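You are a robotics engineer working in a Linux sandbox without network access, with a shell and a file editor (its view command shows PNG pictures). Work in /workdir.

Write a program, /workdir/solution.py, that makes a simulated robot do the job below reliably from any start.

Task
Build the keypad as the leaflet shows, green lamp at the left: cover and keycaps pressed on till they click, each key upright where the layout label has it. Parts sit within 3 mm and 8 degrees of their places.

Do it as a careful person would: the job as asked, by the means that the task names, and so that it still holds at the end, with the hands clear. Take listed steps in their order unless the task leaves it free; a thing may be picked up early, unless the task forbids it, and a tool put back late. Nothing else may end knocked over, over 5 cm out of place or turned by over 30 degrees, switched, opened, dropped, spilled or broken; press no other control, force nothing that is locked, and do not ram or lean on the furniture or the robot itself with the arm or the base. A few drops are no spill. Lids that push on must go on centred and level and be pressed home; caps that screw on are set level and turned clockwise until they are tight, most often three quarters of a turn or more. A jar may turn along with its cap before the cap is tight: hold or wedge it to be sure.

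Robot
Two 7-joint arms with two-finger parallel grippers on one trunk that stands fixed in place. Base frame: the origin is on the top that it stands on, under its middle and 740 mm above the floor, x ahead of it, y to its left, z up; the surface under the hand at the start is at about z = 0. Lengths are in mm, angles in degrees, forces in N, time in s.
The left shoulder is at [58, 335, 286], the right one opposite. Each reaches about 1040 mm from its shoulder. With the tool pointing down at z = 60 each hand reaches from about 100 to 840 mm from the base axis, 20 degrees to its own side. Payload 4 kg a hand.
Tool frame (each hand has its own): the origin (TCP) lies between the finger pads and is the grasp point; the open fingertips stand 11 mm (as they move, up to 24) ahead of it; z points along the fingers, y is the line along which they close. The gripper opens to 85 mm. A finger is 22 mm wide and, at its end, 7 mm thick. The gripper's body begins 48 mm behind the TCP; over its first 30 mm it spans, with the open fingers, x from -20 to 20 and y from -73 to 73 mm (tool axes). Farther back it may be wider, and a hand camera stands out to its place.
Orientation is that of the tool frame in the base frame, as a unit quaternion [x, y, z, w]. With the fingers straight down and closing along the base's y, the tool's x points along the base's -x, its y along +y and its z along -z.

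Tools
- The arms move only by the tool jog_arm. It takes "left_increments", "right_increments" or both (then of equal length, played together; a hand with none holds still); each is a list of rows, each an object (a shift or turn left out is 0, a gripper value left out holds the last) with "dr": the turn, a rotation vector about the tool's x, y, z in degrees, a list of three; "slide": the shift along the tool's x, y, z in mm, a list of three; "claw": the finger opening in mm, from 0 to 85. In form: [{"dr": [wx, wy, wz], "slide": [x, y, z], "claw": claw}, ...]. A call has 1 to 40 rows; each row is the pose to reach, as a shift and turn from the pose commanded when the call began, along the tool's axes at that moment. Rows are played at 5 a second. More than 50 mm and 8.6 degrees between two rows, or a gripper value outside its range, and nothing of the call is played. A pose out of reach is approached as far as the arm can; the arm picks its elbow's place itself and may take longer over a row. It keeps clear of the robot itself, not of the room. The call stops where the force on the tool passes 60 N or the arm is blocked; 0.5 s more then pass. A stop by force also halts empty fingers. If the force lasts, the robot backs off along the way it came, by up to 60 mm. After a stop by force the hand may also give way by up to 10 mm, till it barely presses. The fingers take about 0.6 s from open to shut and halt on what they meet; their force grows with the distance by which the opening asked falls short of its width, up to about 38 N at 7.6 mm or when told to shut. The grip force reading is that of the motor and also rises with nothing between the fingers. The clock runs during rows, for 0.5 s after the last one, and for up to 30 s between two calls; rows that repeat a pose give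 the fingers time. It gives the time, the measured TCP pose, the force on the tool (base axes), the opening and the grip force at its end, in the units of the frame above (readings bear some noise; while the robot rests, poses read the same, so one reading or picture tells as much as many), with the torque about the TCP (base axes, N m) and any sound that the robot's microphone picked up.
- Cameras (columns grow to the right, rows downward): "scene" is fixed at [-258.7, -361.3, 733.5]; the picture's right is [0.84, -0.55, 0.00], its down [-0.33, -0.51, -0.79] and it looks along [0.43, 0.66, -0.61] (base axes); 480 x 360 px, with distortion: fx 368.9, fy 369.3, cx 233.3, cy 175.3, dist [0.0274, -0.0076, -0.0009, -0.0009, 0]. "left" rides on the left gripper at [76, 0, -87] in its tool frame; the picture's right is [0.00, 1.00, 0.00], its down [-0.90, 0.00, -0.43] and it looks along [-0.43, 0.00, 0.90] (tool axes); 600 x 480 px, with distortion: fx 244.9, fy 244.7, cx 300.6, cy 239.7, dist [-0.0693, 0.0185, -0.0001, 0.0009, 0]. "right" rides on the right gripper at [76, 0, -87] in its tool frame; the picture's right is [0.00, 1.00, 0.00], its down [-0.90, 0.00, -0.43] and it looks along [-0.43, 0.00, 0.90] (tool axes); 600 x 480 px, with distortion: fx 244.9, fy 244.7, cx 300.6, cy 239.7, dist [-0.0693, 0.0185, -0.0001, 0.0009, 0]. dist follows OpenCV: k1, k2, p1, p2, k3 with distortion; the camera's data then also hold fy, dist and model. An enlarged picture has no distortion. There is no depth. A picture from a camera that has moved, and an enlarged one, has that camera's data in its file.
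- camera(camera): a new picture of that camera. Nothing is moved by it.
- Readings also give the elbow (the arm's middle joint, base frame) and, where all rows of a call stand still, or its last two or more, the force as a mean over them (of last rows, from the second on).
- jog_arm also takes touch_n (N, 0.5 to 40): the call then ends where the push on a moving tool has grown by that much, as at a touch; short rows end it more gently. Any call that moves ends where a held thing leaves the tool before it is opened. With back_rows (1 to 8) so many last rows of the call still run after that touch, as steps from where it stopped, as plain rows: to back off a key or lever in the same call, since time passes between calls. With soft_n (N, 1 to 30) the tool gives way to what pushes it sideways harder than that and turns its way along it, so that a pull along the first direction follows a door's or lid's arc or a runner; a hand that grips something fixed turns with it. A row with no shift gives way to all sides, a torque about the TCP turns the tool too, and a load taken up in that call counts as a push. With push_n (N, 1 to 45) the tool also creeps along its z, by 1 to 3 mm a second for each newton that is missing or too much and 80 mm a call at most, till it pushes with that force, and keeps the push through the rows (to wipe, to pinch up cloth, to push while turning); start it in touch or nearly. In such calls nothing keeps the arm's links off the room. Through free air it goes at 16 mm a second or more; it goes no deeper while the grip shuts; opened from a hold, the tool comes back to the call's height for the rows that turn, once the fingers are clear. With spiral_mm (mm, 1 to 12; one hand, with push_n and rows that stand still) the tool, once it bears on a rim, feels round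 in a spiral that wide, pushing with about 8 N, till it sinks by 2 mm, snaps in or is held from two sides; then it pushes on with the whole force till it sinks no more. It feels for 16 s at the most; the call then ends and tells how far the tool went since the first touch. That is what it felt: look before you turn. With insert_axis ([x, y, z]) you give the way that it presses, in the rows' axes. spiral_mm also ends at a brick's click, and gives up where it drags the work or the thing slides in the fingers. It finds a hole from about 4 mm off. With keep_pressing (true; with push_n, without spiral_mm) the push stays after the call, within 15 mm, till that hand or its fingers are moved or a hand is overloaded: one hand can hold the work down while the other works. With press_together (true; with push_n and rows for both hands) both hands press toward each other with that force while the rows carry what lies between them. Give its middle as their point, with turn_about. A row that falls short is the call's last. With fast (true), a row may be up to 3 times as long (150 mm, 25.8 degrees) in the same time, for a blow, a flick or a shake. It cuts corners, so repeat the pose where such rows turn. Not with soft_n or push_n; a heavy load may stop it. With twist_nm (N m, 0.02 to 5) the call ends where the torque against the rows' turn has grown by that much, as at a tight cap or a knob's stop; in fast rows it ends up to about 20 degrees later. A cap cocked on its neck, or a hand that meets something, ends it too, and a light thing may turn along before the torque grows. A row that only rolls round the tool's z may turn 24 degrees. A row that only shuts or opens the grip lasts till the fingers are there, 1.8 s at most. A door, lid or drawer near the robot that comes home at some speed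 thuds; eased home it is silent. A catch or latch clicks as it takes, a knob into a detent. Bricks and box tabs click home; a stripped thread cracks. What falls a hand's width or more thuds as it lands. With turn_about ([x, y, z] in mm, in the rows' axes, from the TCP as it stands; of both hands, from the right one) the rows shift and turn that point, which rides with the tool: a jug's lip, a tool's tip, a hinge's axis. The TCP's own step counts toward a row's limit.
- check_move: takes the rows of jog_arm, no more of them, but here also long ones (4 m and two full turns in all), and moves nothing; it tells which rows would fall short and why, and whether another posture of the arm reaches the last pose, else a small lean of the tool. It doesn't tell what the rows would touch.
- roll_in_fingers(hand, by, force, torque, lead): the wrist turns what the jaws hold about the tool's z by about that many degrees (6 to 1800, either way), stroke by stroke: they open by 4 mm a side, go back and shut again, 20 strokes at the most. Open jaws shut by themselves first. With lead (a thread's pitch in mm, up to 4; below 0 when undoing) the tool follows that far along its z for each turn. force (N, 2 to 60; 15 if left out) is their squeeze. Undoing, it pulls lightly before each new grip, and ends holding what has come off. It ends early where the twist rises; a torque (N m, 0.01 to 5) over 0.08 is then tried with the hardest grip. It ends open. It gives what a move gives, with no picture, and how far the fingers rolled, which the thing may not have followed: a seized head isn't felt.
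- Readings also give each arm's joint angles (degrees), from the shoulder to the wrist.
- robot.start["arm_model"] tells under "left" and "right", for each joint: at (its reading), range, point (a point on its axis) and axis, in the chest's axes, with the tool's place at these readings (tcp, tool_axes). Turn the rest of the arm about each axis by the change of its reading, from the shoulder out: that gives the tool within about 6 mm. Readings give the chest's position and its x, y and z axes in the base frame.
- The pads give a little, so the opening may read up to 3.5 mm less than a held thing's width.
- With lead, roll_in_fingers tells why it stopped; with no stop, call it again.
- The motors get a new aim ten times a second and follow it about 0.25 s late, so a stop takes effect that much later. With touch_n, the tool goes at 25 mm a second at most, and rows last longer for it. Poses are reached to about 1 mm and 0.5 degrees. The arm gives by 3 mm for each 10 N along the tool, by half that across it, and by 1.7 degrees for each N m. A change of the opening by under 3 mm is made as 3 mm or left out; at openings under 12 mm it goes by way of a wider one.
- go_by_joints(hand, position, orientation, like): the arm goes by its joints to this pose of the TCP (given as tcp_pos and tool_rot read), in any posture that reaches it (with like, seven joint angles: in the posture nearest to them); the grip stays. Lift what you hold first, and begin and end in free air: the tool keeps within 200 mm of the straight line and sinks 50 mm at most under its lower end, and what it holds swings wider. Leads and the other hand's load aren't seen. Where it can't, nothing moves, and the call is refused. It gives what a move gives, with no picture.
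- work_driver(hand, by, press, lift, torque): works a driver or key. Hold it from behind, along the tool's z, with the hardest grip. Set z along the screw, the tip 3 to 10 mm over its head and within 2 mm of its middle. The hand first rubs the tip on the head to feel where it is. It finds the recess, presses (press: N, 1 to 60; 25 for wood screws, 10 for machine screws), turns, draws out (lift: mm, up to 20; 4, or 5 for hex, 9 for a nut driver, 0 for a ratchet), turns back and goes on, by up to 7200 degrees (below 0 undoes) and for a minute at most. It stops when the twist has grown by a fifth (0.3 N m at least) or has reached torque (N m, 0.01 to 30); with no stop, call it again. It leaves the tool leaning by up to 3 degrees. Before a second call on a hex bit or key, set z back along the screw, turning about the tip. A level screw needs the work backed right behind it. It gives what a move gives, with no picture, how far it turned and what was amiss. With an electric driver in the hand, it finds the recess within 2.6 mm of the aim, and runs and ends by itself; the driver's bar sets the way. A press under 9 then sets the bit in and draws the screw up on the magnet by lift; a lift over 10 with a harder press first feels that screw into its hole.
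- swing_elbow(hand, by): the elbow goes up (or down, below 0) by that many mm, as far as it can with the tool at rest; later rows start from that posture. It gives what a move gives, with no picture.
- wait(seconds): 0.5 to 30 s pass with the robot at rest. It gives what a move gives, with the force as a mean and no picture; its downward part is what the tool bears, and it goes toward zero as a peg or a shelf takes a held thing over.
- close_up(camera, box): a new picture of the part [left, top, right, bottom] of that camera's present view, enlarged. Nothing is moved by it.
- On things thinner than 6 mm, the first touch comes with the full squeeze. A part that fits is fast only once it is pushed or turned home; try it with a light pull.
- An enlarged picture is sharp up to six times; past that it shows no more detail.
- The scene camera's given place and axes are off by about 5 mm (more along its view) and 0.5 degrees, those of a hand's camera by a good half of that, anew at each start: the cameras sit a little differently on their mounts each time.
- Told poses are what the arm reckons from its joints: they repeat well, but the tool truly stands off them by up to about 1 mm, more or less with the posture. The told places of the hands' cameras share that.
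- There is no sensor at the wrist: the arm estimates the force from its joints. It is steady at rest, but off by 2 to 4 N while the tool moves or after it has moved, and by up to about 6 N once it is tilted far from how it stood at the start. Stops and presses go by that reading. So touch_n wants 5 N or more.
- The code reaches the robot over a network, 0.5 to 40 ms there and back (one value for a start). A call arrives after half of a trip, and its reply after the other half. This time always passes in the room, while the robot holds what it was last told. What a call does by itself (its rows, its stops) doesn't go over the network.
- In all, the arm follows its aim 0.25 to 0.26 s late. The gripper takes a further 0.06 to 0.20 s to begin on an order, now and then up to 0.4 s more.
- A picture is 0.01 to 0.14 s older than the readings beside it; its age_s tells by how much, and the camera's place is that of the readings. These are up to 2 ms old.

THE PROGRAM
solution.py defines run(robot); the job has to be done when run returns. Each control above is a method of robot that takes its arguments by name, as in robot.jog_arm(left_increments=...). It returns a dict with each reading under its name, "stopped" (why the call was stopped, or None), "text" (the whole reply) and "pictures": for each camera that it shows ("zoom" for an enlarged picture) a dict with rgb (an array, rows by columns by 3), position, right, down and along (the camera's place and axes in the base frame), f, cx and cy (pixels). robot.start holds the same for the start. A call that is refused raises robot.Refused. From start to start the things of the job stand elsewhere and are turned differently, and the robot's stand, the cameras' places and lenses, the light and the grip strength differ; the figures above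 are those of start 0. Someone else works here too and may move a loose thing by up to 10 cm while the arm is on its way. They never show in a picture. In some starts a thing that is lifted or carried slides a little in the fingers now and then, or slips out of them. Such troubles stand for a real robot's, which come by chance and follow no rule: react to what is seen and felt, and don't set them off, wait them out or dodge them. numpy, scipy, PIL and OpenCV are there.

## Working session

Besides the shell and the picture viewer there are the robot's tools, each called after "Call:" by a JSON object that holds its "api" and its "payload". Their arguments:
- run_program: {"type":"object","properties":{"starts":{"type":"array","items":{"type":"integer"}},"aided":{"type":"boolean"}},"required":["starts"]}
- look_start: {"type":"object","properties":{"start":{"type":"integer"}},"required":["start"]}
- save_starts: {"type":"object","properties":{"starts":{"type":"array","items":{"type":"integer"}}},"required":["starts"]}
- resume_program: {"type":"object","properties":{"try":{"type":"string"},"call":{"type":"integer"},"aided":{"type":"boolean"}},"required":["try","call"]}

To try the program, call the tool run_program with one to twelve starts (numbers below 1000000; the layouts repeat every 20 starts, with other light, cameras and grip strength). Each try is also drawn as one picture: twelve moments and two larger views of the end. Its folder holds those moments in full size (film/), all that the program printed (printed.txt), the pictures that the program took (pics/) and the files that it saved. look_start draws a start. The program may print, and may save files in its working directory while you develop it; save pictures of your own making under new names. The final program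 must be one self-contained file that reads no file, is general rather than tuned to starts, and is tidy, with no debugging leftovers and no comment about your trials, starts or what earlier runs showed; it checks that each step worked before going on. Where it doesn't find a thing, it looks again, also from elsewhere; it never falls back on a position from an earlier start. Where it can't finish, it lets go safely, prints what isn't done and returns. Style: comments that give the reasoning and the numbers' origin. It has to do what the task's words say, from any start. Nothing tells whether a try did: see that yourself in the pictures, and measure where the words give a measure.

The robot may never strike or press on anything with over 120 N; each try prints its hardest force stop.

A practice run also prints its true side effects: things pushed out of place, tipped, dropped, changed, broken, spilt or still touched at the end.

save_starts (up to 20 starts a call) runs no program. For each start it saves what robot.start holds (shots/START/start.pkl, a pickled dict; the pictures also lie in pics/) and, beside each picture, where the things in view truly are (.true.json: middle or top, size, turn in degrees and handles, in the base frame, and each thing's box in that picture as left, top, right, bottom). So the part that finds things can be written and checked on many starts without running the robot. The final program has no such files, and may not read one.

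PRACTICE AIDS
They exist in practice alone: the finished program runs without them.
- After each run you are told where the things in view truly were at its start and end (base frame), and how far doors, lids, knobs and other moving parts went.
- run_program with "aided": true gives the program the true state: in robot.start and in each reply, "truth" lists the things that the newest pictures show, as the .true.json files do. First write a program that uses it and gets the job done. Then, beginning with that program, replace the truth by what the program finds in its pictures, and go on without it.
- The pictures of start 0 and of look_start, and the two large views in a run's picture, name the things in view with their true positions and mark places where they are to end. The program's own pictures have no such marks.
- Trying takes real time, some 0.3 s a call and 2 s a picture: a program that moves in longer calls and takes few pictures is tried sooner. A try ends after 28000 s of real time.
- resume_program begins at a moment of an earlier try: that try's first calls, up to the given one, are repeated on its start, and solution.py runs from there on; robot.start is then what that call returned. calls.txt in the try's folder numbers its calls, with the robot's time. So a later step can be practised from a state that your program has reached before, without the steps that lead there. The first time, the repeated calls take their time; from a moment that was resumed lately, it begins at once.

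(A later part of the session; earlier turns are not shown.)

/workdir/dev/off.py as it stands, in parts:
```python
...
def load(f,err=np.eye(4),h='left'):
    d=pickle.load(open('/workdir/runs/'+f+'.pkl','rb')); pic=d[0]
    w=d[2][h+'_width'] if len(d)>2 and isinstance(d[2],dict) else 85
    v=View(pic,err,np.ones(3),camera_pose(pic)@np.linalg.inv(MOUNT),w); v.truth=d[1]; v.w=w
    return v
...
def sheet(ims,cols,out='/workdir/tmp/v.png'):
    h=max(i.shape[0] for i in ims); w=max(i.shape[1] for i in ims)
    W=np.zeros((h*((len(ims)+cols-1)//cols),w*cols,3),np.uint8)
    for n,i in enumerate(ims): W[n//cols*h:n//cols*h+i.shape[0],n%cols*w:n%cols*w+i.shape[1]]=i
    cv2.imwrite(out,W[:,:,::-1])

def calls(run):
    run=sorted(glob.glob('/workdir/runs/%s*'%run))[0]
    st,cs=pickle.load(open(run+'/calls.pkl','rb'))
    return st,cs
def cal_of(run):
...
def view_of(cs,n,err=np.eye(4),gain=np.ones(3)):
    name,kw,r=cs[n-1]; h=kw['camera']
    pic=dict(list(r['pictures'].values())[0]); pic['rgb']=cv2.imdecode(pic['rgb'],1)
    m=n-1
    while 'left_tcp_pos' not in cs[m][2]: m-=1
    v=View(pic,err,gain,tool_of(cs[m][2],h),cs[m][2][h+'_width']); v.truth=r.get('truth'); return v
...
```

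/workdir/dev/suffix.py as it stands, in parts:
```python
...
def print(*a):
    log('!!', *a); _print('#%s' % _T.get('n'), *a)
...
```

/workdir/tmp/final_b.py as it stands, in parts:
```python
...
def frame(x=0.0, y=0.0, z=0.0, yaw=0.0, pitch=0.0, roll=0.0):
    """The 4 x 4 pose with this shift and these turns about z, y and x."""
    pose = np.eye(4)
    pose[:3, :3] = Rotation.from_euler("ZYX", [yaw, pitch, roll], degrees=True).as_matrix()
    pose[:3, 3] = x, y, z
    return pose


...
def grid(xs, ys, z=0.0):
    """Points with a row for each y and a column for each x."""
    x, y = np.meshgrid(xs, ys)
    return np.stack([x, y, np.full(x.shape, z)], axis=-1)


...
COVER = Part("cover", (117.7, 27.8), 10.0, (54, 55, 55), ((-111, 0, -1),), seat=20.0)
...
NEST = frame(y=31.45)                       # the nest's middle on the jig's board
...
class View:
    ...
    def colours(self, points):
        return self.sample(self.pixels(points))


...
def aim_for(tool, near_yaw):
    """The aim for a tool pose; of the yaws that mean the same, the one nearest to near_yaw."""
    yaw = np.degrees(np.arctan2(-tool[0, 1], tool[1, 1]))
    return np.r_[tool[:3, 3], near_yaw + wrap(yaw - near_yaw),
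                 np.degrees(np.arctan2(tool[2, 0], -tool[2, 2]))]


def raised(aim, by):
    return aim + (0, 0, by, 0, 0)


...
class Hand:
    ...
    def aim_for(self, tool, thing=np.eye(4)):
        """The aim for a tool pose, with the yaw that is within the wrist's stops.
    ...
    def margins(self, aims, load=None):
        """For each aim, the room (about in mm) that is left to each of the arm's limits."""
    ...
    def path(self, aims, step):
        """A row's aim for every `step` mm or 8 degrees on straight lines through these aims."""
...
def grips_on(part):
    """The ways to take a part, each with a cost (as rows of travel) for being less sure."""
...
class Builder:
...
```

Call:
{"api": "run_program", "payload": {"starts": [145,147,148,152,153,154,155,156,157,158,159,160], "aided": false}}

```text
start 145: the program ran to its end; ended at 741 s after 483 calls; force stops 0; side effects: none; picture: runs/079_start145/film.png
truly, at the start (base frame, mm): keypad back plate middle [139.0, 93.0, 7.0], turned -86.0 degrees; keypad circuit sheet middle [430.0, 279.0, 28.0], turned -89.0 degrees; rubber dome sheet middle [350.0, 284.0, 31.0], turned -89.0 degrees; keypad cover middle [429.0, -9.0, 8.0], turned -92.0 degrees; keycap middle [217.0, -379.0, 12.0], turned -102.0 degrees; keycap middle [170.0, -371.0, 12.0], turned -97.0 degrees; keycap middle [267.0, -388.0, 12.0], turned -99.0 degrees; keycap middle [190.0, -269.0, 12.0], turned -105.0 degrees; keycap middle [314.0, -400.0, 12.0], turned -99.0 degrees; keycap middle [286.0, -292.0, 12.0], turned -96.0 degrees; keycap middle [275.0, -341.0, 12.0], turned -99.0 degrees; keycap middle [180.0, -318.0, 12.0], turned -102.0 degrees; keycap middle [248.0, -230.0, 12.0], turned -97.0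 degrees; keycap middle [345.0, -251.0, 12.0], turned -99.0 degrees; keycap middle [229.0, -330.0, 12.0], turned -105.0 degrees; keycap middle [201.0, -221.0, 12.0], turned -101.0 degrees
truly, at the end (base frame, mm): keypad back plate middle [325.0, -18.0, 19.0], turned -90.0 degrees; keypad cover middle [325.0, -12.0, 28.0], turned -90.0 degrees; keycap middle [338.0, 83.0, 38.0], turned -90.0 degrees; keycap middle [338.0, 56.0, 38.0], turned -87.0 degrees; keycap middle [338.0, 29.0, 38.0], turned -90.0 degrees; keycap middle [338.0, 2.0, 38.0], turned -91.0 degrees; keycap middle [338.0, -25.0, 38.0], turned -90.0 degrees; keycap middle [338.0, -52.0, 38.0], turned -87.0 degrees; keycap middle [338.0, -79.0, 38.0], turned -88.0 degrees; keycap middle [338.0, -106.0, 38.0], turned -90.0 degrees; keycap middle [311.0, 83.0, 38.0], turned -89.0 degrees; keycap middle [311.0, 56.0, 38.0], turned -90.0 degrees; keycap middle [311.0, 29.0, 38.0], turned -90.0 degrees; keycap middle [311.0, 2.0, 38.0], turned -89.0 degrees; keycap middle [311.0, -25.0, 38.0], turned -90.0 degrees; keycap middle [311.0, -52.0, 38.0], turned -91.0 degrees
The keypad is built.

start 147: the program ran to its end; ended at 253 s after 173 calls; force stops 0; side effects: none; picture: runs/079_start147/film.png
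truly, at the start (base frame, mm): keypad back plate middle [56.0, 166.0, 7.0], turned -164.0 degrees; keypad circuit sheet middle [382.0, 230.0, 28.0], turned -91.0 degrees; rubber dome sheet middle [300.0, 234.0, 31.0], turned -89.0 degrees; keypad cover middle [391.0, -66.0, 8.0], turned -90.0 degrees; keycap middle [221.0, -420.0, 12.0], turned -90.0 degrees; keycap middle [174.0, -422.0, 12.0], turned -84.0 degrees; keycap middle [272.0, -418.0, 12.0], turned -87.0 degrees; keycap middle [171.0, -318.0, 12.0], turned -92.0 degrees; keycap middle [321.0, -420.0, 12.0], turned -87.0 degrees; keycap middle [270.0, -320.0, 12.0], turned -84.0 degrees; keycap middle [270.0, -370.0, 12.0], turned -86.0 degrees; keycap middle [172.0, -368.0, 12.0], turned -90.0 degrees; keycap middle [220.0, -268.0, 12.0], turned -85.0 degrees; keycap middle [319.0, -267.0, 12.0], turned -86.0 degrees; keycap middle [223.0, -369.0, 12.0], turned -93.0 degrees; keycap middle [172.0, -270.0, 12.0], turned -89.0 degrees
truly, at the end (base frame, mm): keypad back plate middle [275.0, -68.0, 19.0], turned -90.0 degrees; keypad circuit sheet middle [274.0, -63.0, 20.0], turned -90.0 degrees; rubber dome sheet middle [275.0, -62.0, 24.0], turned -90.0 degrees; keypad cover middle [402.0, 15.0, 8.0], turned -90.0 degrees; keycap middle [221.0, -420.0, 12.0], turned -90.0 degrees; keycap middle [174.0, -422.0, 12.0], turned -84.0 degrees; keycap middle [272.0, -418.0, 12.0], turned -87.0 degrees; keycap middle [171.0, -318.0, 12.0], turned -92.0 degrees; keycap middle [321.0, -420.0, 12.0], turned -87.0 degrees; keycap middle [270.0, -320.0, 12.0], turned -84.0 degrees; keycap middle [270.0, -370.0, 12.0], turned -86.0 degrees; keycap middle [172.0, -368.0, 12.0], turned -90.0 degrees; keycap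 middle [220.0, -268.0, 12.0], turned -85.0 degrees; keycap middle [319.0, -267.0, 12.0], turned -86.0 degrees; keycap middle [223.0, -369.0, 12.0], turned -93.0 degrees; keycap middle [172.0, -270.0, 12.0], turned -89.0 degrees
laying and pressing the cover: the cover is no longer where it was; trying again
laying and pressing the cover: no hand can reach the cover and its place; trying again
laying and pressing the cover: no hand can reach the cover and its place; trying again
laying and pressing the cover: no hand can reach the cover and its place; trying again
laying and pressing the cover: no hand can reach the cover and its place; trying again
laying and pressing the cover: no hand can reach the cover and its place; trying again
laying and pressing the cover: no hand can reach the cover and its place; trying again
laying and pressing the cover: no hand can reach the cover and its place; trying again
laying and pressing the cover: no hand can reach the cover and its place; trying again
laying and pressing the cover: no hand can reach the cover and its place; trying again
Stopped: laying and pressing the cover did not work in 10 tries. Not done: laying and pressing the cover, and all that follows it.

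start 148: the program ran to its end; ended at 709 s after 462 calls; force stops 0; side effects: none; picture: runs/079_start148/film.png
truly, at the start (base frame, mm): keypad back plate middle [11.0, 683.0, 7.0], turned 68.0 degrees; keypad circuit sheet middle [382.0, 830.0, 28.0], turned -91.0 degrees; rubber dome sheet middle [300.0, 835.0, 31.0], turned -89.0 degrees; keypad cover middle [386.0, 538.0, 8.0], turned -86.0 degrees; keycap middle [238.0, 144.0, 12.0], turned -99.0 degrees; keycap middle [191.0, 150.0, 12.0], turned -93.0 degrees; keycap middle [289.0, 138.0, 12.0], turned -96.0 degrees; keycap middle [204.0, 253.0, 12.0], turned -101.0 degrees; keycap middle [336.0, 130.0, 12.0], turned -96.0 degrees; keycap middle [302.0, 236.0, 12.0], turned -93.0 degrees; keycap middle [294.0, 186.0, 12.0], turned -95.0 degrees; keycap middle [197.0, 203.0, 12.0], turned -99.0 degrees; keycap middle [260.0, 295.0, 12.0], turned -94.0 degrees; keycap middle [358.0, 280.0, 12.0], turned -95.0 degrees; keycap middle [248.0, 194.0, 12.0], turned -102.0 degrees; keycap middle [212.0, 301.0, 12.0], turned -98.0 degrees
truly, at the end (base frame, mm): keypad back plate middle [275.0, 532.0, 19.0], turned -90.0 degrees; keypad cover middle [275.0, 538.0, 28.0], turned -90.0 degrees; keycap middle [288.0, 633.0, 38.0], turned -89.0 degrees; keycap middle [288.0, 606.0, 38.0], turned -90.0 degrees; keycap middle [288.0, 579.0, 38.0], turned -90.0 degrees; keycap middle [289.0, 552.0, 38.0], turned -90.0 degrees; keycap middle [289.0, 525.0, 38.0], turned -90.0 degrees; keycap middle [289.0, 498.0, 38.0], turned -89.0 degrees; keycap middle [289.0, 471.0, 38.0], turned -88.0 degrees; keycap middle [289.0, 444.0, 38.0], turned -90.0 degrees; keycap middle [261.0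, 632.0, 38.0], turned -89.0 degrees; keycap middle [261.0, 605.0, 38.0], turned -87.0 degrees; keycap middle [261.0, 578.0, 38.0], turned -90.0 degrees; keycap middle [262.0, 551.0, 38.0], turned -89.0 degrees; keycap middle [262.0, 524.0, 38.0], turned -89.0 degrees; keycap middle [262.0, 497.0, 38.0], turned -89.0 degrees
key 2 of the far row: the keycap is not seen where it was; trying again
key 5 of the far row: the keycap is not seen where it was; trying again
The keypad is built.

start 152: the program ran to its end; ended at 704 s after 470 calls; force stops 0; side effects: none; picture: runs/079_start152/film.png
truly, at the start (base frame, mm): keypad back plate middle [144.0, 544.0, 7.0], turned 153.0 degrees; keypad circuit sheet middle [432.0, 580.0, 28.0], turned -91.0 degrees; rubber dome sheet middle [350.0, 584.0, 31.0], turned -89.0 degrees; keypad cover middle [432.0, 371.0, 8.0], turned -87.0 degrees; keycap middle [216.0, -109.0, 12.0], turned -93.0 degrees; keycap middle [169.0, -109.0, 12.0], turned -87.0 degrees; keycap middle [267.0, -110.0, 12.0], turned -89.0 degrees; keycap middle [171.0, -6.0, 12.0], turned -95.0 degrees; keycap middle [316.0, -113.0, 12.0], turned -89.0 degrees; keycap middle [269.0, -12.0, 12.0], turned -86.0 degrees; keycap middle [267.0, -62.0, 12.0], turned -89.0 degrees; keycap middle [169.0, -55.0, 12.0], turned -93.0 degrees; keycap middle [221.0, 42.0, 12.0], turned -87.0 degrees; keycap middle [321.0, 39.0, 12.0], turned -89.0 degrees; keycap middle [220.0, -59.0, 12.0], turned -95.0 degrees; keycap middle [173.0, 43.0, 12.0], turned -92.0 degrees
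truly, at the end (base frame, mm): keypad back plate middle [325.0, 282.0, 19.0], turned -90.0 degrees; keypad cover middle [325.0, 288.0, 28.0], turned -90.0 degrees; keycap middle [338.0, 382.0, 38.0], turned -91.0 degrees; keycap middle [338.0, 355.0, 38.0], turned -91.0 degrees; keycap middle [338.0, 328.0, 38.0], turned -88.0 degrees; keycap middle [338.0, 301.0, 38.0], turned -90.0 degrees; keycap middle [338.0, 274.0, 38.0], turned -89.0 degrees; keycap middle [338.0, 247.0, 38.0], turned -88.0 degrees; keycap middle [338.0, 220.0, 38.0], turned -94.0 degrees; keycap middle [338.0, 193.0, 38.0], turned -90.0 degrees; keycap middle [311.0, 383.0, 38.0], turned -90.0 degrees; keycap middle [311.0, 356.0, 38.0], turned -90.0 degrees; keycap middle [311.0, 329.0, 38.0], turned -90.0 degrees; keycap middle [311.0, 302.0, 38.0], turned -91.0 degrees; keycap middle [311.0, 275.0, 38.0], turned -90.0 degrees; keycap middle [311.0, 248.0, 38.0], turned -89.0 degrees
key 5 of the far row: the keycap is not seen where it was; trying again
The keypad is built.

start 153: the program ran to its end; ended at 734 s after 479 calls; force stops 0; side effects: none; picture: runs/079_start153/film.png
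truly, at the start (base frame, mm): keypad back plate middle [107.0, 62.0, 7.0], turned 92.0 degrees; keypad circuit sheet middle [432.0, 380.0, 28.0], turned -91.0 degrees; rubber dome sheet middle [350.0, 384.0, 31.0], turned -89.0 degrees; keypad cover middle [435.0, 73.0, 8.0], turned -93.0 degrees; keycap middle [270.0, -299.0, 12.0], turned -101.0 degrees; keycap middle [223.0, -293.0, 12.0], turned -95.0 degrees; keycap middle [320.0, -307.0, 12.0], turned -97.0 degrees; keycap middle [239.0, -190.0, 12.0], turned -103.0 degrees; keycap middle [368.0, -317.0, 12.0], turned -97.0 degrees; keycap middle [336.0, -210.0, 12.0], turned -94.0 degrees; keycap middle [327.0, -259.0, 12.0], turned -97.0 degrees; keycap middle [231.0, -239.0, 12.0], turned -101.0 degrees; keycap middle [296.0, -150.0, 12.0], turned -96.0 degrees; keycap middle [394.0, -167.0, 12.0], turned -97.0 degrees; keycap middle [281.0, -250.0, 12.0], turned -104.0 degrees; keycap middle [249.0, -142.0, 12.0], turned -100.0 degrees
truly, at the end (base frame, mm): keypad back plate middle [325.0, 81.0, 19.0], turned -90.0 degrees; keypad circuit sheet middle [325.0, 87.0, 20.0], turned -90.0 degrees; rubber dome sheet middle [325.0, 87.0, 24.0], turned -90.0 degrees; keypad cover middle [325.0, 87.0, 28.0], turned -90.0 degrees; keycap middle [339.0, 181.0, 38.0], turned -91.0 degrees; keycap middle [339.0, 154.0, 38.0], turned -90.0 degrees; keycap middle [339.0, 127.0, 38.0], turned -90.0 degrees; keycap middle [339.0, 100.0, 38.0], turned -90.0 degrees; keycap middle [339.0, 73.0, 38.0], turned -90.0 degrees; keycap middle [339.0, 46.0, 38.0], turned -89.0 degrees; keycap middle [339.0, 19.0, 38.0], turned -90.0 degrees; keycap middle [339.0, -8.0, 38.0], turned -90.0 degrees; keycap middle [312.0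, 181.0, 38.0], turned -90.0 degrees; keycap middle [312.0, 154.0, 38.0], turned -89.0 degrees; keycap middle [312.0, 127.0, 38.0], turned -90.0 degrees; keycap middle [312.0, 100.0, 38.0], turned -89.0 degrees
The keypad is built.

start 154: the program ran to its end; ended at 963 s after 589 calls; force stops 0; side effects: none; picture: runs/079_start154/film.png
truly, at the start (base frame, mm): keypad back plate middle [116.0, 573.0, 7.0], turned -133.0 degrees; keypad circuit sheet middle [382.0, 530.0, 28.0], turned -91.0 degrees; rubber dome sheet middle [300.0, 534.0, 31.0], turned -89.0 degrees; keypad cover middle [386.0, 321.0, 8.0], turned -109.0 degrees; keycap middle [152.0, -121.0, 12.0], turned -93.0 degrees; keycap middle [105.0, -120.0, 12.0], turned -88.0 degrees; keycap middle [203.0, -122.0, 12.0], turned -90.0 degrees; keycap middle [108.0, -17.0, 12.0], turned -96.0 degrees; keycap middle [252.0, -126.0, 12.0], turned -90.0 degrees; keycap middle [206.0, -24.0, 12.0], turned -87.0 degrees; keycap middle [204.0, -74.0, 12.0], turned -89.0 degrees; keycap middle [106.0, -66.0, 12.0], turned -93.0 degrees; keycap middle [159.0, 31.0, 12.0], turned -88.0 degrees; keycap middle [258.0, 26.0, 12.0], turned -90.0 degrees; keycap middle [157.0, -70.0, 12.0], turned -96.0 degrees; keycap middle [111.0, 32.0, 12.0], turned -92.0 degrees
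truly, at the end (base frame, mm): keypad back plate middle [275.0, 232.0, 19.0], turned -90.0 degrees; keypad cover middle [275.0, 238.0, 28.0], turned -90.0 degrees; keycap middle [289.0, 332.0, 38.0], turned -90.0 degrees; keycap middle [288.0, 305.0, 38.0], turned -90.0 degrees; keycap middle [288.0, 278.0, 38.0], turned -89.0 degrees; keycap middle [288.0, 251.0, 38.0], turned -90.0 degrees; keycap middle [288.0, 224.0, 38.0], turned -92.0 degrees; keycap middle [288.0, 197.0, 38.0], turned -89.0 degrees; keycap middle [288.0, 170.0, 38.0], turned -91.0 degrees; keycap middle [288.0, 143.0, 38.0], turned -90.0 degrees; keycap middle [262.0, 332.0, 38.0], turned -90.0 degrees; keycap middle [261.0, 305.0, 38.0], turned -90.0 degrees; keycap middle [261.0, 278.0, 38.0], turned -88.0 degrees; keycap middle [261.0, 251.0, 38.0], turned -90.0 degrees; keycap middle [261.0, 224.0, 38.0], turned -88.0 degrees; keycap middle [261.0, 197.0, 38.0], turned -90.0 degrees
laying the back plate: stopped in row 4 (left hand): the held thing left the tool; the commanded pose is now the measured one; trying again
laying the back plate: stopped in row 6 (left hand): the held thing left the tool; the commanded pose is now the measured one; trying again
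key 1 of the far row: the keycap is not seen where it was; trying again
key 2 of the far row: the keycap is not seen where it was; trying again
key 3 of the far row: the keycap is not seen where it was; trying again
key 8 of the far row: the keycap is not seen where it was; trying again
key 3 of the near row: the keycap is not seen where it was; trying again
key 3 of the near row: the keycap is not seen where it was; trying again
key 5 of the near row: the keycap is not seen where it was; trying again
The keypad is built.

start 155: the program ran to its end; ended at 665 s after 445 calls; force stops 0; side effects: none; picture: runs/079_start155/film.png
truly, at the start (base frame, mm): keypad back plate middle [89.0, 547.0, 7.0], turned 20.0 degrees; keypad circuit sheet middle [432.0, 580.0, 28.0], turned -91.0 degrees; rubber dome sheet middle [350.0, 584.0, 31.0], turned -89.0 degrees; keypad cover middle [432.0, 374.0, 8.0], turned -72.0 degrees; keycap middle [233.0, -87.0, 12.0], turned -101.0 degrees; keycap middle [187.0, -81.0, 12.0], turned -95.0 degrees; keycap middle [284.0, -95.0, 12.0], turned -97.0 degrees; keycap middle [203.0, 22.0, 12.0], turned -103.0 degrees; keycap middle [331.0, -105.0, 12.0], turned -97.0 degrees; keycap middle [300.0, 2.0, 12.0], turned -94.0 degrees; keycap middle [290.0, -47.0, 12.0], turned -97.0 degrees; keycap middle [194.0, -27.0, 12.0], turned -101.0 degrees; keycap middle [260.0, 62.0, 12.0], turned -96.0 degrees; keycap middle [358.0, 45.0, 12.0], turned -97.0 degrees; keycap middle [244.0, -38.0, 12.0], turned -104.0 degrees; keycap middle [213.0, 70.0, 12.0], turned -100.0 degrees
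truly, at the end (base frame, mm): keypad back plate middle [325.0, 282.0, 19.0], turned -90.0 degrees; keypad cover middle [325.0, 288.0, 28.0], turned -90.0 degrees; keycap middle [339.0, 382.0, 38.0], turned -90.0 degrees; keycap middle [338.0, 355.0, 38.0], turned -90.0 degrees; keycap middle [338.0, 328.0, 38.0], turned -90.0 degrees; keycap middle [338.0, 301.0, 38.0], turned -90.0 degrees; keycap middle [338.0, 274.0, 38.0], turned -90.0 degrees; keycap middle [338.0, 247.0, 38.0], turned -89.0 degrees; keycap middle [338.0, 220.0, 38.0], turned -91.0 degrees; keycap middle [338.0, 193.0, 38.0], turned -91.0 degrees; keycap middle [312.0, 382.0, 38.0], turned -90.0 degrees; keycap middle [311.0, 355.0, 38.0], turned -91.0 degrees; keycap middle [311.0, 328.0, 38.0], turned -90.0 degrees; keycap middle [311.0, 301.0, 38.0], turned -90.0 degrees; keycap middle [311.0, 274.0, 38.0], turned -91.0 degrees; keycap middle [311.0, 247.0, 38.0], turned -90.0 degrees
key 5 of the near row: the keycap is not seen where it was; trying again
The keypad is built.

start 156: the program ran to its end; ended at 779 s after 503 calls; force stops 0; side effects: none; picture: runs/079_start156/film.png
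truly, at the start (base frame, mm): keypad back plate middle [111.0, 77.0, 7.0], turned 84.0 degrees; keypad circuit sheet middle [432.0, 80.0, 28.0], turned -91.0 degrees; rubber dome sheet middle [350.0, 84.0, 31.0], turned -89.0 degrees; keypad cover middle [439.0, -219.0, 8.0], turned -87.0 degrees; keycap middle [219.0, -571.0, 12.0], turned -103.0 degrees; keycap middle [172.0, -562.0, 12.0], turned -97.0 degrees; keycap middle [269.0, -581.0, 12.0], turned -100.0 degrees; keycap middle [192.0, -461.0, 12.0], turned -105.0 degrees; keycap middle [315.0, -593.0, 12.0], turned -100.0 degrees; keycap middle [288.0, -485.0, 12.0], turned -97.0 degrees; keycap middle [277.0, -533.0, 12.0], turned -99.0 degrees; keycap middle [182.0, -509.0, 12.0], turned -103.0 degrees; keycap middle [251.0, -423.0, 12.0], turned -98.0 degrees; keycap middle [348.0, -444.0, 12.0], turned -99.0 degrees; keycap middle [231.0, -522.0, 12.0], turned -106.0 degrees; keycap middle [204.0, -413.0, 12.0], turned -102.0 degrees
truly, at the end (base frame, mm): keypad back plate middle [325.0, -218.0, 19.0], turned -90.0 degrees; keypad circuit sheet middle [324.0, -211.0, 20.0], turned -90.0 degrees; rubber dome sheet middle [325.0, -211.0, 24.0], turned -90.0 degrees; keypad cover middle [325.0, -212.0, 28.0], turned -90.0 degrees; keycap middle [338.0, -118.0, 38.0], turned -89.0 degrees; keycap middle [338.0, -145.0, 38.0], turned -91.0 degrees; keycap middle [338.0, -172.0, 38.0], turned -91.0 degrees; keycap middle [338.0, -199.0, 38.0], turned -91.0 degrees; keycap middle [338.0, -226.0, 38.0], turned -91.0 degrees; keycap middle [338.0, -253.0, 38.0], turned -90.0 degrees; keycap middle [338.0, -280.0, 38.0], turned -93.0 degrees; keycap middle [338.0, -307.0, 38.0], turned -90.0 degrees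; keycap middle [311.0, -117.0, 38.0], turned -90.0 degrees; keycap middle [311.0, -144.0, 38.0], turned -89.0 degrees; keycap middle [311.0, -171.0, 38.0], turned -90.0 degrees; keycap middle [311.0, -198.0, 38.0], turned -91.0 degrees
laying and pressing the cover: stopped in row 5 (right hand): the held thing left the tool; the commanded pose is now the measured one; trying again
key 6 of the near row: the keycap is not seen where it was; trying again
The keypad is built.

start 157: the program ran to its end; ended at 680 s after 455 calls; force stops 0; side effects: none; picture: runs/079_start157/film.png
truly, at the start (base frame, mm): keypad back plate middle [123.0, 646.0, 7.0], turned -101.0 degrees; keypad circuit sheet middle [432.0, 680.0, 28.0], turned -91.0 degrees; rubber dome sheet middle [350.0, 685.0, 31.0], turned -89.0 degrees; keypad cover middle [441.0, 368.0, 8.0], turned -89.0 degrees; keycap middle [323.0, -5.0, 12.0], turned -71.0 degrees; keycap middle [279.0, -22.0, 12.0], turned -65.0 degrees; keycap middle [371.0, 14.0, 12.0], turned -67.0 degrees; keycap middle [242.0, 75.0, 12.0], turned -73.0 degrees; keycap middle [417.0, 29.0, 12.0], turned -67.0 degrees; keycap middle [336.0, 106.0, 12.0], turned -64.0 degrees; keycap middle [352.0, 59.0, 12.0], turned -67.0 degrees; keycap middle [259.0, 28.0, 12.0], turned -71.0 degrees; keycap middle [271.0, 138.0, 12.0], turned -65.0 degrees; keycap middle [364.0, 172.0, 12.0], turned -67.0 degrees; keycap middle [308.0, 44.0, 12.0], turned -73.0 degrees; keycap middle [226.0, 121.0, 12.0], turned -70.0 degrees
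truly, at the end (base frame, mm): keypad back plate middle [326.0, 382.0, 19.0], turned -90.0 degrees; keypad cover middle [326.0, 388.0, 28.0], turned -90.0 degrees; keycap middle [339.0, 482.0, 38.0], turned -90.0 degrees; keycap middle [339.0, 455.0, 38.0], turned -90.0 degrees; keycap middle [339.0, 428.0, 38.0], turned -90.0 degrees; keycap middle [339.0, 401.0, 38.0], turned -90.0 degrees; keycap middle [339.0, 374.0, 38.0], turned -90.0 degrees; keycap middle [339.0, 347.0, 38.0], turned -90.0 degrees; keycap middle [339.0, 320.0, 38.0], turned -90.0 degrees; keycap middle [339.0, 293.0, 38.0], turned -91.0 degrees; keycap middle [312.0, 483.0, 38.0], turned -90.0 degrees; keycap middle [312.0, 456.0, 38.0], turned -90.0 degrees; keycap middle [312.0, 429.0, 38.0], turned -90.0 degrees; keycap middle [312.0, 402.0, 38.0], turned -90.0 degrees; keycap middle [312.0, 375.0, 38.0], turned -89.0 degrees; keycap middle [312.0, 348.0, 38.0], turned -92.0 degrees
The keypad is built.

start 158: the program ran to its end; ended at 709 s after 467 calls; force stops 0; side effects: none; picture: runs/079_start158/film.png
truly, at the start (base frame, mm): keypad back plate middle [70.0, 626.0, 7.0], turned -116.0 degrees; keypad circuit sheet middle [432.0, 680.0, 28.0], turned -91.0 degrees; rubber dome sheet middle [350.0, 685.0, 31.0], turned -89.0 degrees; keypad cover middle [431.0, 390.0, 8.0], turned -88.0 degrees; keycap middle [198.0, 20.0, 12.0], turned -110.0 degrees; keycap middle [153.0, 34.0, 12.0], turned -105.0 degrees; keycap middle [246.0, 4.0, 12.0], turned -107.0 degrees; keycap middle [186.0, 133.0, 12.0], turned -113.0 degrees; keycap middle [291.0, -14.0, 12.0], turned -107.0 degrees; keycap middle [278.0, 96.0, 12.0], turned -104.0 degrees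; keycap middle [261.0, 50.0, 12.0], turned -107.0 degrees; keycap middle [169.0, 86.0, 12.0], turned -110.0 degrees; keycap middle [249.0, 163.0, 12.0], turned -105.0 degrees; keycap middle [342.0, 129.0, 12.0], turned -107.0 degrees; keycap middle [217.0, 67.0, 12.0], turned -113.0 degrees; keycap middle [204.0, 178.0, 12.0], turned -109.0 degrees
truly, at the end (base frame, mm): keypad back plate middle [325.0, 382.0, 19.0], turned -90.0 degrees; keypad cover middle [325.0, 388.0, 28.0], turned -90.0 degrees; keycap middle [338.0, 483.0, 38.0], turned -90.0 degrees; keycap middle [338.0, 456.0, 38.0], turned -90.0 degrees; keycap middle [338.0, 429.0, 38.0], turned -90.0 degrees; keycap middle [338.0, 402.0, 38.0], turned -92.0 degrees; keycap middle [338.0, 375.0, 38.0], turned -90.0 degrees; keycap middle [339.0, 348.0, 38.0], turned -90.0 degrees; keycap middle [339.0, 321.0, 38.0], turned -89.0 degrees; keycap middle [339.0, 294.0, 38.0], turned -90.0 degrees; keycap middle [311.0, 482.0, 38.0], turned -89.0 degrees; keycap middle [311.0, 455.0, 38.0], turned -91.0 degrees; keycap middle [311.0, 428.0, 38.0], turned -92.0 degrees; keycap middle [311.0, 401.0, 38.0], turned -92.0 degrees; keycap middle [311.0, 374.0, 38.0], turned -88.0 degrees; keycap middle [312.0, 347.0, 38.0], turned -89.0 degrees
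key 5 of the near row: the keycap is not seen where it was; trying again
The keypad is built.

start 159: the program ran to its end; ended at 670 s after 444 calls; force stops 0; side effects: none; picture: runs/079_start159/film.png
truly, at the start (base frame, mm): keypad back plate middle [236.0, 504.0, 7.0], turned -55.0 degrees; keypad circuit sheet middle [432.0, 530.0, 28.0], turned -91.0 degrees; rubber dome sheet middle [350.0, 534.0, 31.0], turned -89.0 degrees; keypad cover middle [442.0, 264.0, 8.0], turned 96.0 degrees; keycap middle [244.0, -158.0, 12.0], turned -93.0 degrees; keycap middle [197.0, -157.0, 12.0], turned -88.0 degrees; keycap middle [295.0, -159.0, 12.0], turned -90.0 degrees; keycap middle [200.0, -53.0, 12.0], turned -96.0 degrees; keycap middle [344.0, -163.0, 12.0], turned -90.0 degrees; keycap middle [299.0, -61.0, 12.0], turned -87.0 degrees; keycap middle [296.0, -111.0, 12.0], turned -90.0 degrees; keycap middle [198.0, -103.0, 12.0], turned -93.0 degrees; keycap middle [251.0, -6.0, 12.0], turned -88.0 degrees; keycap middle [350.0, -11.0, 12.0], turned -90.0 degrees; keycap middle [249.0, -107.0, 12.0], turned -96.0 degrees; keycap middle [203.0, -4.0, 12.0], turned -92.0 degrees
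truly, at the end (base frame, mm): keypad back plate middle [325.0, 232.0, 19.0], turned -90.0 degrees; keypad cover middle [325.0, 238.0, 28.0], turned -90.0 degrees; keycap middle [339.0, 332.0, 38.0], turned -91.0 degrees; keycap middle [339.0, 305.0, 38.0], turned -89.0 degrees; keycap middle [338.0, 278.0, 38.0], turned -91.0 degrees; keycap middle [338.0, 251.0, 38.0], turned -91.0 degrees; keycap middle [338.0, 224.0, 38.0], turned -89.0 degrees; keycap middle [338.0, 197.0, 38.0], turned -90.0 degrees; keycap middle [338.0, 170.0, 38.0], turned -89.0 degrees; keycap middle [338.0, 143.0, 38.0], turned -88.0 degrees; keycap middle [312.0, 333.0, 38.0], turned -91.0 degrees; keycap middle [312.0, 306.0, 38.0], turned -89.0 degrees; keycap middle [311.0, 279.0, 38.0], turned -89.0 degrees; keycap middle [311.0, 252.0, 38.0], turned -91.0 degrees; keycap middle [311.0, 225.0, 38.0], turned -90.0 degrees; keycap middle [311.0, 198.0, 38.0], turned -90.0 degrees
The keypad is built.

start 160: the program ran to its end; ended at 771 s after 510 calls; force stops 0; side effects: none; picture: runs/079_start160/film.png
truly, at the start (base frame, mm): keypad back plate middle [38.0, 636.0, 7.0], turned 105.0 degrees; keypad circuit sheet middle [382.0, 630.0, 28.0], turned -91.0 degrees; rubber dome sheet middle [300.0, 634.0, 31.0], turned -89.0 degrees; keypad cover middle [384.0, 339.0, 8.0], turned -89.0 degrees; keycap middle [263.0, -65.0, 12.0], turned -99.0 degrees; keycap middle [216.0, -59.0, 12.0], turned -93.0 degrees; keycap middle [314.0, -71.0, 12.0], turned -96.0 degrees; keycap middle [229.0, 44.0, 12.0], turned -101.0 degrees; keycap middle [361.0, -80.0, 12.0], turned -96.0 degrees; keycap middle [326.0, 26.0, 12.0], turned -93.0 degrees; keycap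 middle [319.0, -23.0, 12.0], turned -95.0 degrees; keycap middle [222.0, -6.0, 12.0], turned -99.0 degrees; keycap middle [285.0, 86.0, 12.0], turned -94.0 degrees; keycap middle [383.0, 71.0, 12.0], turned -95.0 degrees; keycap middle [272.0, -15.0, 12.0], turned -102.0 degrees; keycap middle [237.0, 92.0, 12.0], turned -98.0 degrees
truly, at the end (base frame, mm): keypad back plate middle [276.0, 332.0, 19.0], turned -90.0 degrees; keypad cover middle [276.0, 338.0, 28.0], turned -90.0 degrees; keycap middle [290.0, 432.0, 38.0], turned -90.0 degrees; keycap middle [289.0, 405.0, 38.0], turned -90.0 degrees; keycap middle [289.0, 378.0, 38.0], turned -89.0 degrees; keycap middle [289.0, 351.0, 38.0], turned -90.0 degrees; keycap middle [289.0, 324.0, 38.0], turned -91.0 degrees; keycap middle [289.0, 297.0, 38.0], turned -92.0 degrees; keycap middle [289.0, 270.0, 38.0], turned -88.0 degrees; keycap middle [289.0, 243.0, 38.0], turned -91.0 degrees; keycap middle [263.0, 433.0, 38.0], turned -89.0 degrees; keycap middle [262.0, 406.0, 38.0], turned -90.0 degrees; keycap middle [262.0, 379.0, 38.0], turned -89.0 degrees; keycap middle [262.0, 352.0, 38.0], turned -89.0 degrees; keycap middle [262.0, 325.0, 38.0], turned -93.0 degrees; keycap middle [262.0, 298.0, 38.0], turned -91.0 degrees
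The keypad is built.
```

View /workdir/runs/079_start147/film.png

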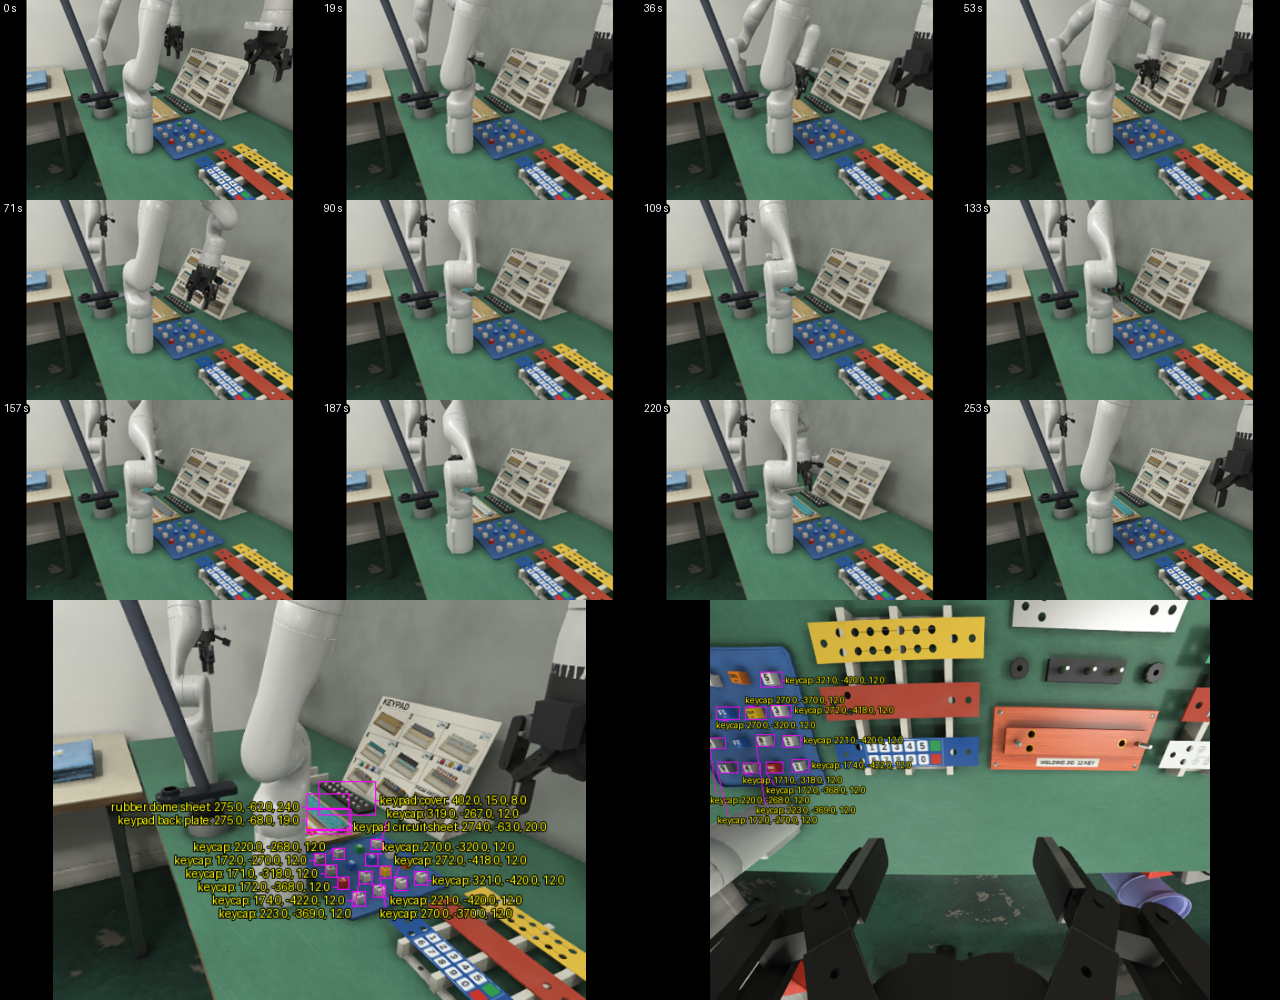

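```bash
cd /workdir && cat > tmp/r1.py <<'E'
import sys; sys.path.insert(0,'/workdir/dev')
from off import *
class L: 
    readings={}; 
    def call(s,*a,**k): return {'pictures':{k['camera']:{'f':245,'cx':300,'cy':240,'rgb':np.zeros((480,600,3))}}}
def mk(nest):
    b=Builder.__new__(Builder); b.link=L(); b.hands=[Hand(b.link,s) for s in('left','right')]; b.hand=b.hands[0]; b.failed=[]
    for h in b.hands:
        h.leaflet=nest[0]+155
        b.link.readings[h.side+'_tcp_pos']=np.array([200.,730*h.sign,300]); b.link.readings[h.side+'_tool_rot']=[0,1,0,0]; b.link.readings[h.side+'_joint angles']=[0,0,0,0,0,0,h.sign*70*h.sign]
    b.jig=frame(nest[0],nest[1],0,-90)@np.linalg.inv(NEST); b.keypad=NEST
    return b
if __name__=='__main__':
    b=mk((275,-62)); pose=frame(402,15,0,-90); seat=b.jig@NEST@frame(z=20)
    for h in b.hands:
        for cost,g in grips_on(COVER):
            aims=np.array([h.aim_for(p@g) for p in (pose,seat)])
            m=np.minimum(h.margins(aims),h.margins(raised(aims,40)))
            if m[:,:-1].min()>-10: print(h.side,cost,aims[0].round(),m.min(axis=0).round())
E
python3 tmp/r1.py
```

```text
left 0 [402.  60.  25. -90. -20.] [ 72. 326. 254.  43.  85. 167. 205. 291. 133.  -6.]
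left 35 [402.  32.  25. -90. -20.] [ 93. 314. 254.  37.  93. 155. 227. 267. 134.  -6.]
left 6 [402.  59.  24. -90. -12.] [106. 304. 249.  34.  89. 149. 238. 283. 133.  -7.]
left 41 [402.  31.  24. -90. -12.] [129. 289. 246.  29.  99. 139. 260. 259. 135.  -7.]
left 12 [402.  62.  25. -90. -28.] [ 40. 345. 244.  54.  90. 186. 177. 293. 133.  -7.]
left 47 [402.  34.  25. -90. -28.] [ 60. 335. 247.  47.  96. 173. 197. 269. 133.  -7.]
left 14 [402.  58.  23. -90.  -4.] [142. 279. 232.  27. 101. 133. 255. 274. 134.  -7.]
left 49 [402.  30.  23. -90.  -4.] [166. 263. 226.  22. 112. 123. 278. 250. 137.  -7.]
left 22 [402.  56.  24. -90.   8.] [199. 238. 187.   8. 127. 112. 274. 223. 135.  -7.]
left 57 [402.  28.  24. -90.   8.] [223. 219. 178.   6. 139. 104. 297. 201. 140.  -7.]
left 28 [402.  54.  25. -90.  18.] [245. 202. 147.  -1. 156.  98. 291. 184. 137.  -6.]
left 63 [402.  26.  25. -90.  18.] [270. 181. 137.  -2. 168.  91. 315. 165. 144.  -6.]
left 30 [402.  63.  25. -90. -34.] [ 20. 356. 229.  63. 101. 199. 158. 294. 134.  -8.]
left 65 [402.  35.  25. -90. -34.] [ 38. 347. 233.  54. 105. 186. 177. 270. 133.  -8.]
left 0 [ 402.  -30.   25. -270.  -20.] [324. 121. 107. 247. 203.  78. 400. 126. 167.  -6.]
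left 35 [ 402.   -2.   25. -270.  -20.] [302. 147. 118. 244. 188.  83. 376. 141. 155.  -6.]
left 6 [ 402.  -29.   24. -270.  -12.] [291. 158. 142. 242. 176.  86. 393. 149. 163.  -7.]
left 41 [ 402.   -1.   24. -270.  -12.] [267. 183. 152. 238. 162.  92. 370. 167. 151.  -7.]
left 12 [ 402.  -32.   25. -270.  -28.] [357.  85.  72. 252. 233.  71. 403. 110. 172.  -7.]
left 47 [ 402.   -4.   25. -270.  -28.] [334. 111.  85. 249. 217.  76. 378. 121. 159.  -7.]
left 14 [ 402.  -28.   23. -270.   -4.] [254. 194. 178. 236. 153.  96. 384. 171. 158.  -7.]
left 49 [ 402.    0.   23. -270.   -4.] [229. 214. 187. 232. 141. 103. 359. 187. 147.  -7.]
left 22 [ 402.  -26.   24. -270.    8.] [195. 241. 227. 204. 126. 113. 326. 185. 147.  -7.]
left 57 [ 402.    2.   24. -270.    8.] [171. 259. 232. 196. 115. 122. 302. 203. 142.  -7.]
left 28 [ 402.  -24.   25. -270.   18.] [147. 277. 251. 138. 112. 130. 281. 198. 140.  -6.]
left 63 [ 402.    4.   25. -270.   18.] [124. 293. 253. 124. 102. 140. 258. 217. 139.  -6.]
left 30 [ 402.  -33.   25. -270.  -34.] [381.  60.  45. 255. 256.  66. 404. 101. 176.  -8.]
left 65 [ 402.   -5.   25. -270.  -34.] [357.  86.  59. 252. 240.  71. 379. 109. 162.  -8.]
right 0 [402.  60.  25. -90. -20.] [219. 105. 111. 251. 145. 105. 205. 291. 133.  -6.]
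right 35 [402.  32.  25. -90. -20.] [194. 128. 122. 248. 134. 113. 227. 267. 134.  -6.]
right 6 [402.  59.  24. -90. -12.] [183. 138. 144. 246. 122. 117. 238. 283. 133.  -7.]
right 41 [402.  31.  24. -90. -12.] [159. 160. 154. 242. 112. 126. 260. 259. 135.  -7.]
right 12 [402.  62.  25. -90. -28.] [254.  73.  77. 255. 171.  95. 177. 293. 133.  -7.]
right 47 [402.  34.  25. -90. -28.] [229.  97.  90. 252. 159. 102. 197. 269. 133.  -7.]
right 14 [402.  58.  23. -90.  -4.] [146. 172. 176. 240. 103. 131. 255. 274. 134.  -7.]
right 49 [402.  30.  23. -90.  -4.] [123. 193. 185. 236.  93. 141. 278. 250. 137.  -7.]
right 22 [402.  56.  24. -90.   8.] [ 93. 221. 221. 208.  81. 156. 274. 223. 135.  -7.]
right 57 [402.  28.  24. -90.   8.] [ 72. 240. 227. 193.  73. 168. 297. 201. 140.  -7.]
right 28 [402.  54.  25. -90.  18.] [ 51. 259. 248.  68.  74. 180. 291. 184. 137.  -6.]
right 63 [402.  26.  25. -90.  18.] [ 33. 276. 251.  45.  68. 193. 315. 165. 144.  -6.]
right 30 [402.  63.  25. -90. -34.] [279.  50.  52. 258. 191.  89. 158. 294. 134.  -8.]
right 65 [402.  35.  25. -90. -34.] [254.  73.  66. 255. 180.  95. 177. 270. 133.  -8.]
right 0 [ 402.  -30.   25. -270.  -20.] [ -5. 313. 254.  81.  58. 222. 400. 126. 167.  -6.]
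right 35 [ 402.   -2.   25. -270.  -20.] [  9. 298. 254.  72.  63. 212. 376. 141. 155.  -6.]
right 6 [ 402.  -29.   24. -270.  -12.] [ 20. 288. 246.  67.  55. 205. 393. 149. 163.  -7.]
right 41 [ 402.   -1.   24. -270.  -12.] [ 37. 272. 242.  58.  62. 191. 370. 167. 151.  -7.]
right 14 [ 402.  -28.   23. -270.   -4.] [ 48. 261. 226.  53.  62. 184. 384. 171. 158.  -7.]
right 49 [ 402.    0.   23. -270.   -4.] [ 68. 243. 220.  46.  70. 171. 359. 187. 147.  -7.]
right 22 [ 402.  -26.   24. -270.    8.] [ 96. 217. 186.  18.  83. 155. 326. 185. 147.  -7.]
right 57 [ 402.    2.   24. -270.    8.] [118. 197. 178.  16.  92. 144. 302. 203. 142.  -7.]
right 28 [ 402.  -24.   25. -270.   18.] [138. 180. 149.   2. 108. 134. 281. 198. 140.  -6.]
right 63 [ 402.    4.   25. -270.   18.] [161. 158. 140.   1. 118. 125. 258. 217. 139.  -6.]
```

```bash
cd /workdir && cat > tmp/m1.py <<'E'
import sys,re; sys.path.insert(0,'/workdir/dev')
from off import *
seen=set()
for f in sorted(glob.glob('/workdir/runs/0[4-7]*/calls.pkl')):
    r=f.split('/')[-2]
    try: st,cs=pickle.load(open(f,'rb'))
    except Exception: continue
    if not st.get('truth'): continue
    home={t['name']:np.array(t['centre']) for t in st['truth'] if 'keycap' not in t['name']}
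    done=set()
    for n,(name,kw,c) in enumerate(cs):
        for t in c.get('truth') or []:
            if t['name'] in home and t['name'] not in done:
                d=np.array(t['centre'])-home[t['name']]
                if np.linalg.norm(d)>6:
                    done.add(t['name'])
                    if abs(d[2])<1.5 and np.linalg.norm(d)>12:
                        key=(r.split('_')[1],t['name'])
                        if key not in seen: seen.add(key); print(r,t['name'][:18],home[t['name']],'->',d[:2],round(np.linalg.norm(d)))
E
python3 tmp/m1.py; ls shots | head -30 | tr '\n' ' '; python3 - <<'E'
import json,glob
f=sorted(glob.glob('/workdir/shots/7/pics/*.true.json'))
print(f); print({t['name'] for g in f for t in (lambda j: j if isinstance(j,list) else j.get('things',j))(json.load(open(g)))})
E
```

```text
045_start17 keypad back plate [123. 646.   7.] -> [-53. -15.] 55
045_start27 keypad back plate [ 56. 166.   7.] -> [-32. -51.] 60
045_start49 keypad back plate [ 39. 657.   7.] -> [-60.  -3.] 60
053_start30 keypad back plate [ 92. 601.   7.] -> [ 31. -50.] 59
053_start32 keypad back plate [144. 544.   7.] -> [-6. 59.] 59
068_start69 keypad back plate [ 39. 657.   7.] -> [34. 48.] 59
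076_start55 keypad back plate [ 89. 547.   7.] -> [56. 18.] 59
0 1 10 11 12 13 14 15 16 17 18 19 2 3 4 5 6 7 8 9 ['/workdir/shots/7/pics/000_left.true.json', '/workdir/shots/7/pics/000_right.true.json', '/workdir/shots/7/pics/000_scene.true.json']
{'rubber dome sheet', 'keypad circuit sheet', 'keycap', 'keypad back plate', 'keypad cover'}
```

```bash
cd /workdir && grep -h "no longer" runs/0[4-7]*/printed.txt | sed 's/^#[0-9]* //' | sort | uniq -c; cat > tmp/m2.py <<'E'
import sys,re; sys.path.insert(0,'/workdir/dev')
from off import *
ims=[]
for r in ['078_start127','078_start125','078_start114','078_start112','078_start116','078_start119','078_start117','078_start113']:
    st,cs=calls(r); err,jig=cal_of(r)[0]; nest=(jig@NEST)[:3,3]
    ns=[n+1 for n,c in enumerate(cs[:40]) if c[0]=='camera'][2:]
    v=view_of(cs,ns[-1],err)
    pts=grid(nest[0]+np.arange(300,40,-1.),nest[1]+np.arange(300,-300,-1.),0).transpose(1,0,2)
    im=np.clip(v.colours(pts),0,255).astype(np.uint8).copy()
    for d in (155,175): im[300-d,::3]=(255,0,255)
    cv2.putText(im,r[4:],(5,20),0,0.6,(255,0,255),2); ims.append(im)
sheet(ims,2)
E
python3 tmp/m2.py
```

```text
      1     raise Setback(f"the {part.name} is no longer where it was")
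      1 <run_path>.Setback: the circuit sheet is no longer where it was
      3 laying and pressing the cover: the cover is no longer where it was; trying again
      9 laying the back plate: the back plate is no longer where it was; trying again
      1 laying the circuit sheet: the circuit sheet is no longer where it was; trying again
```

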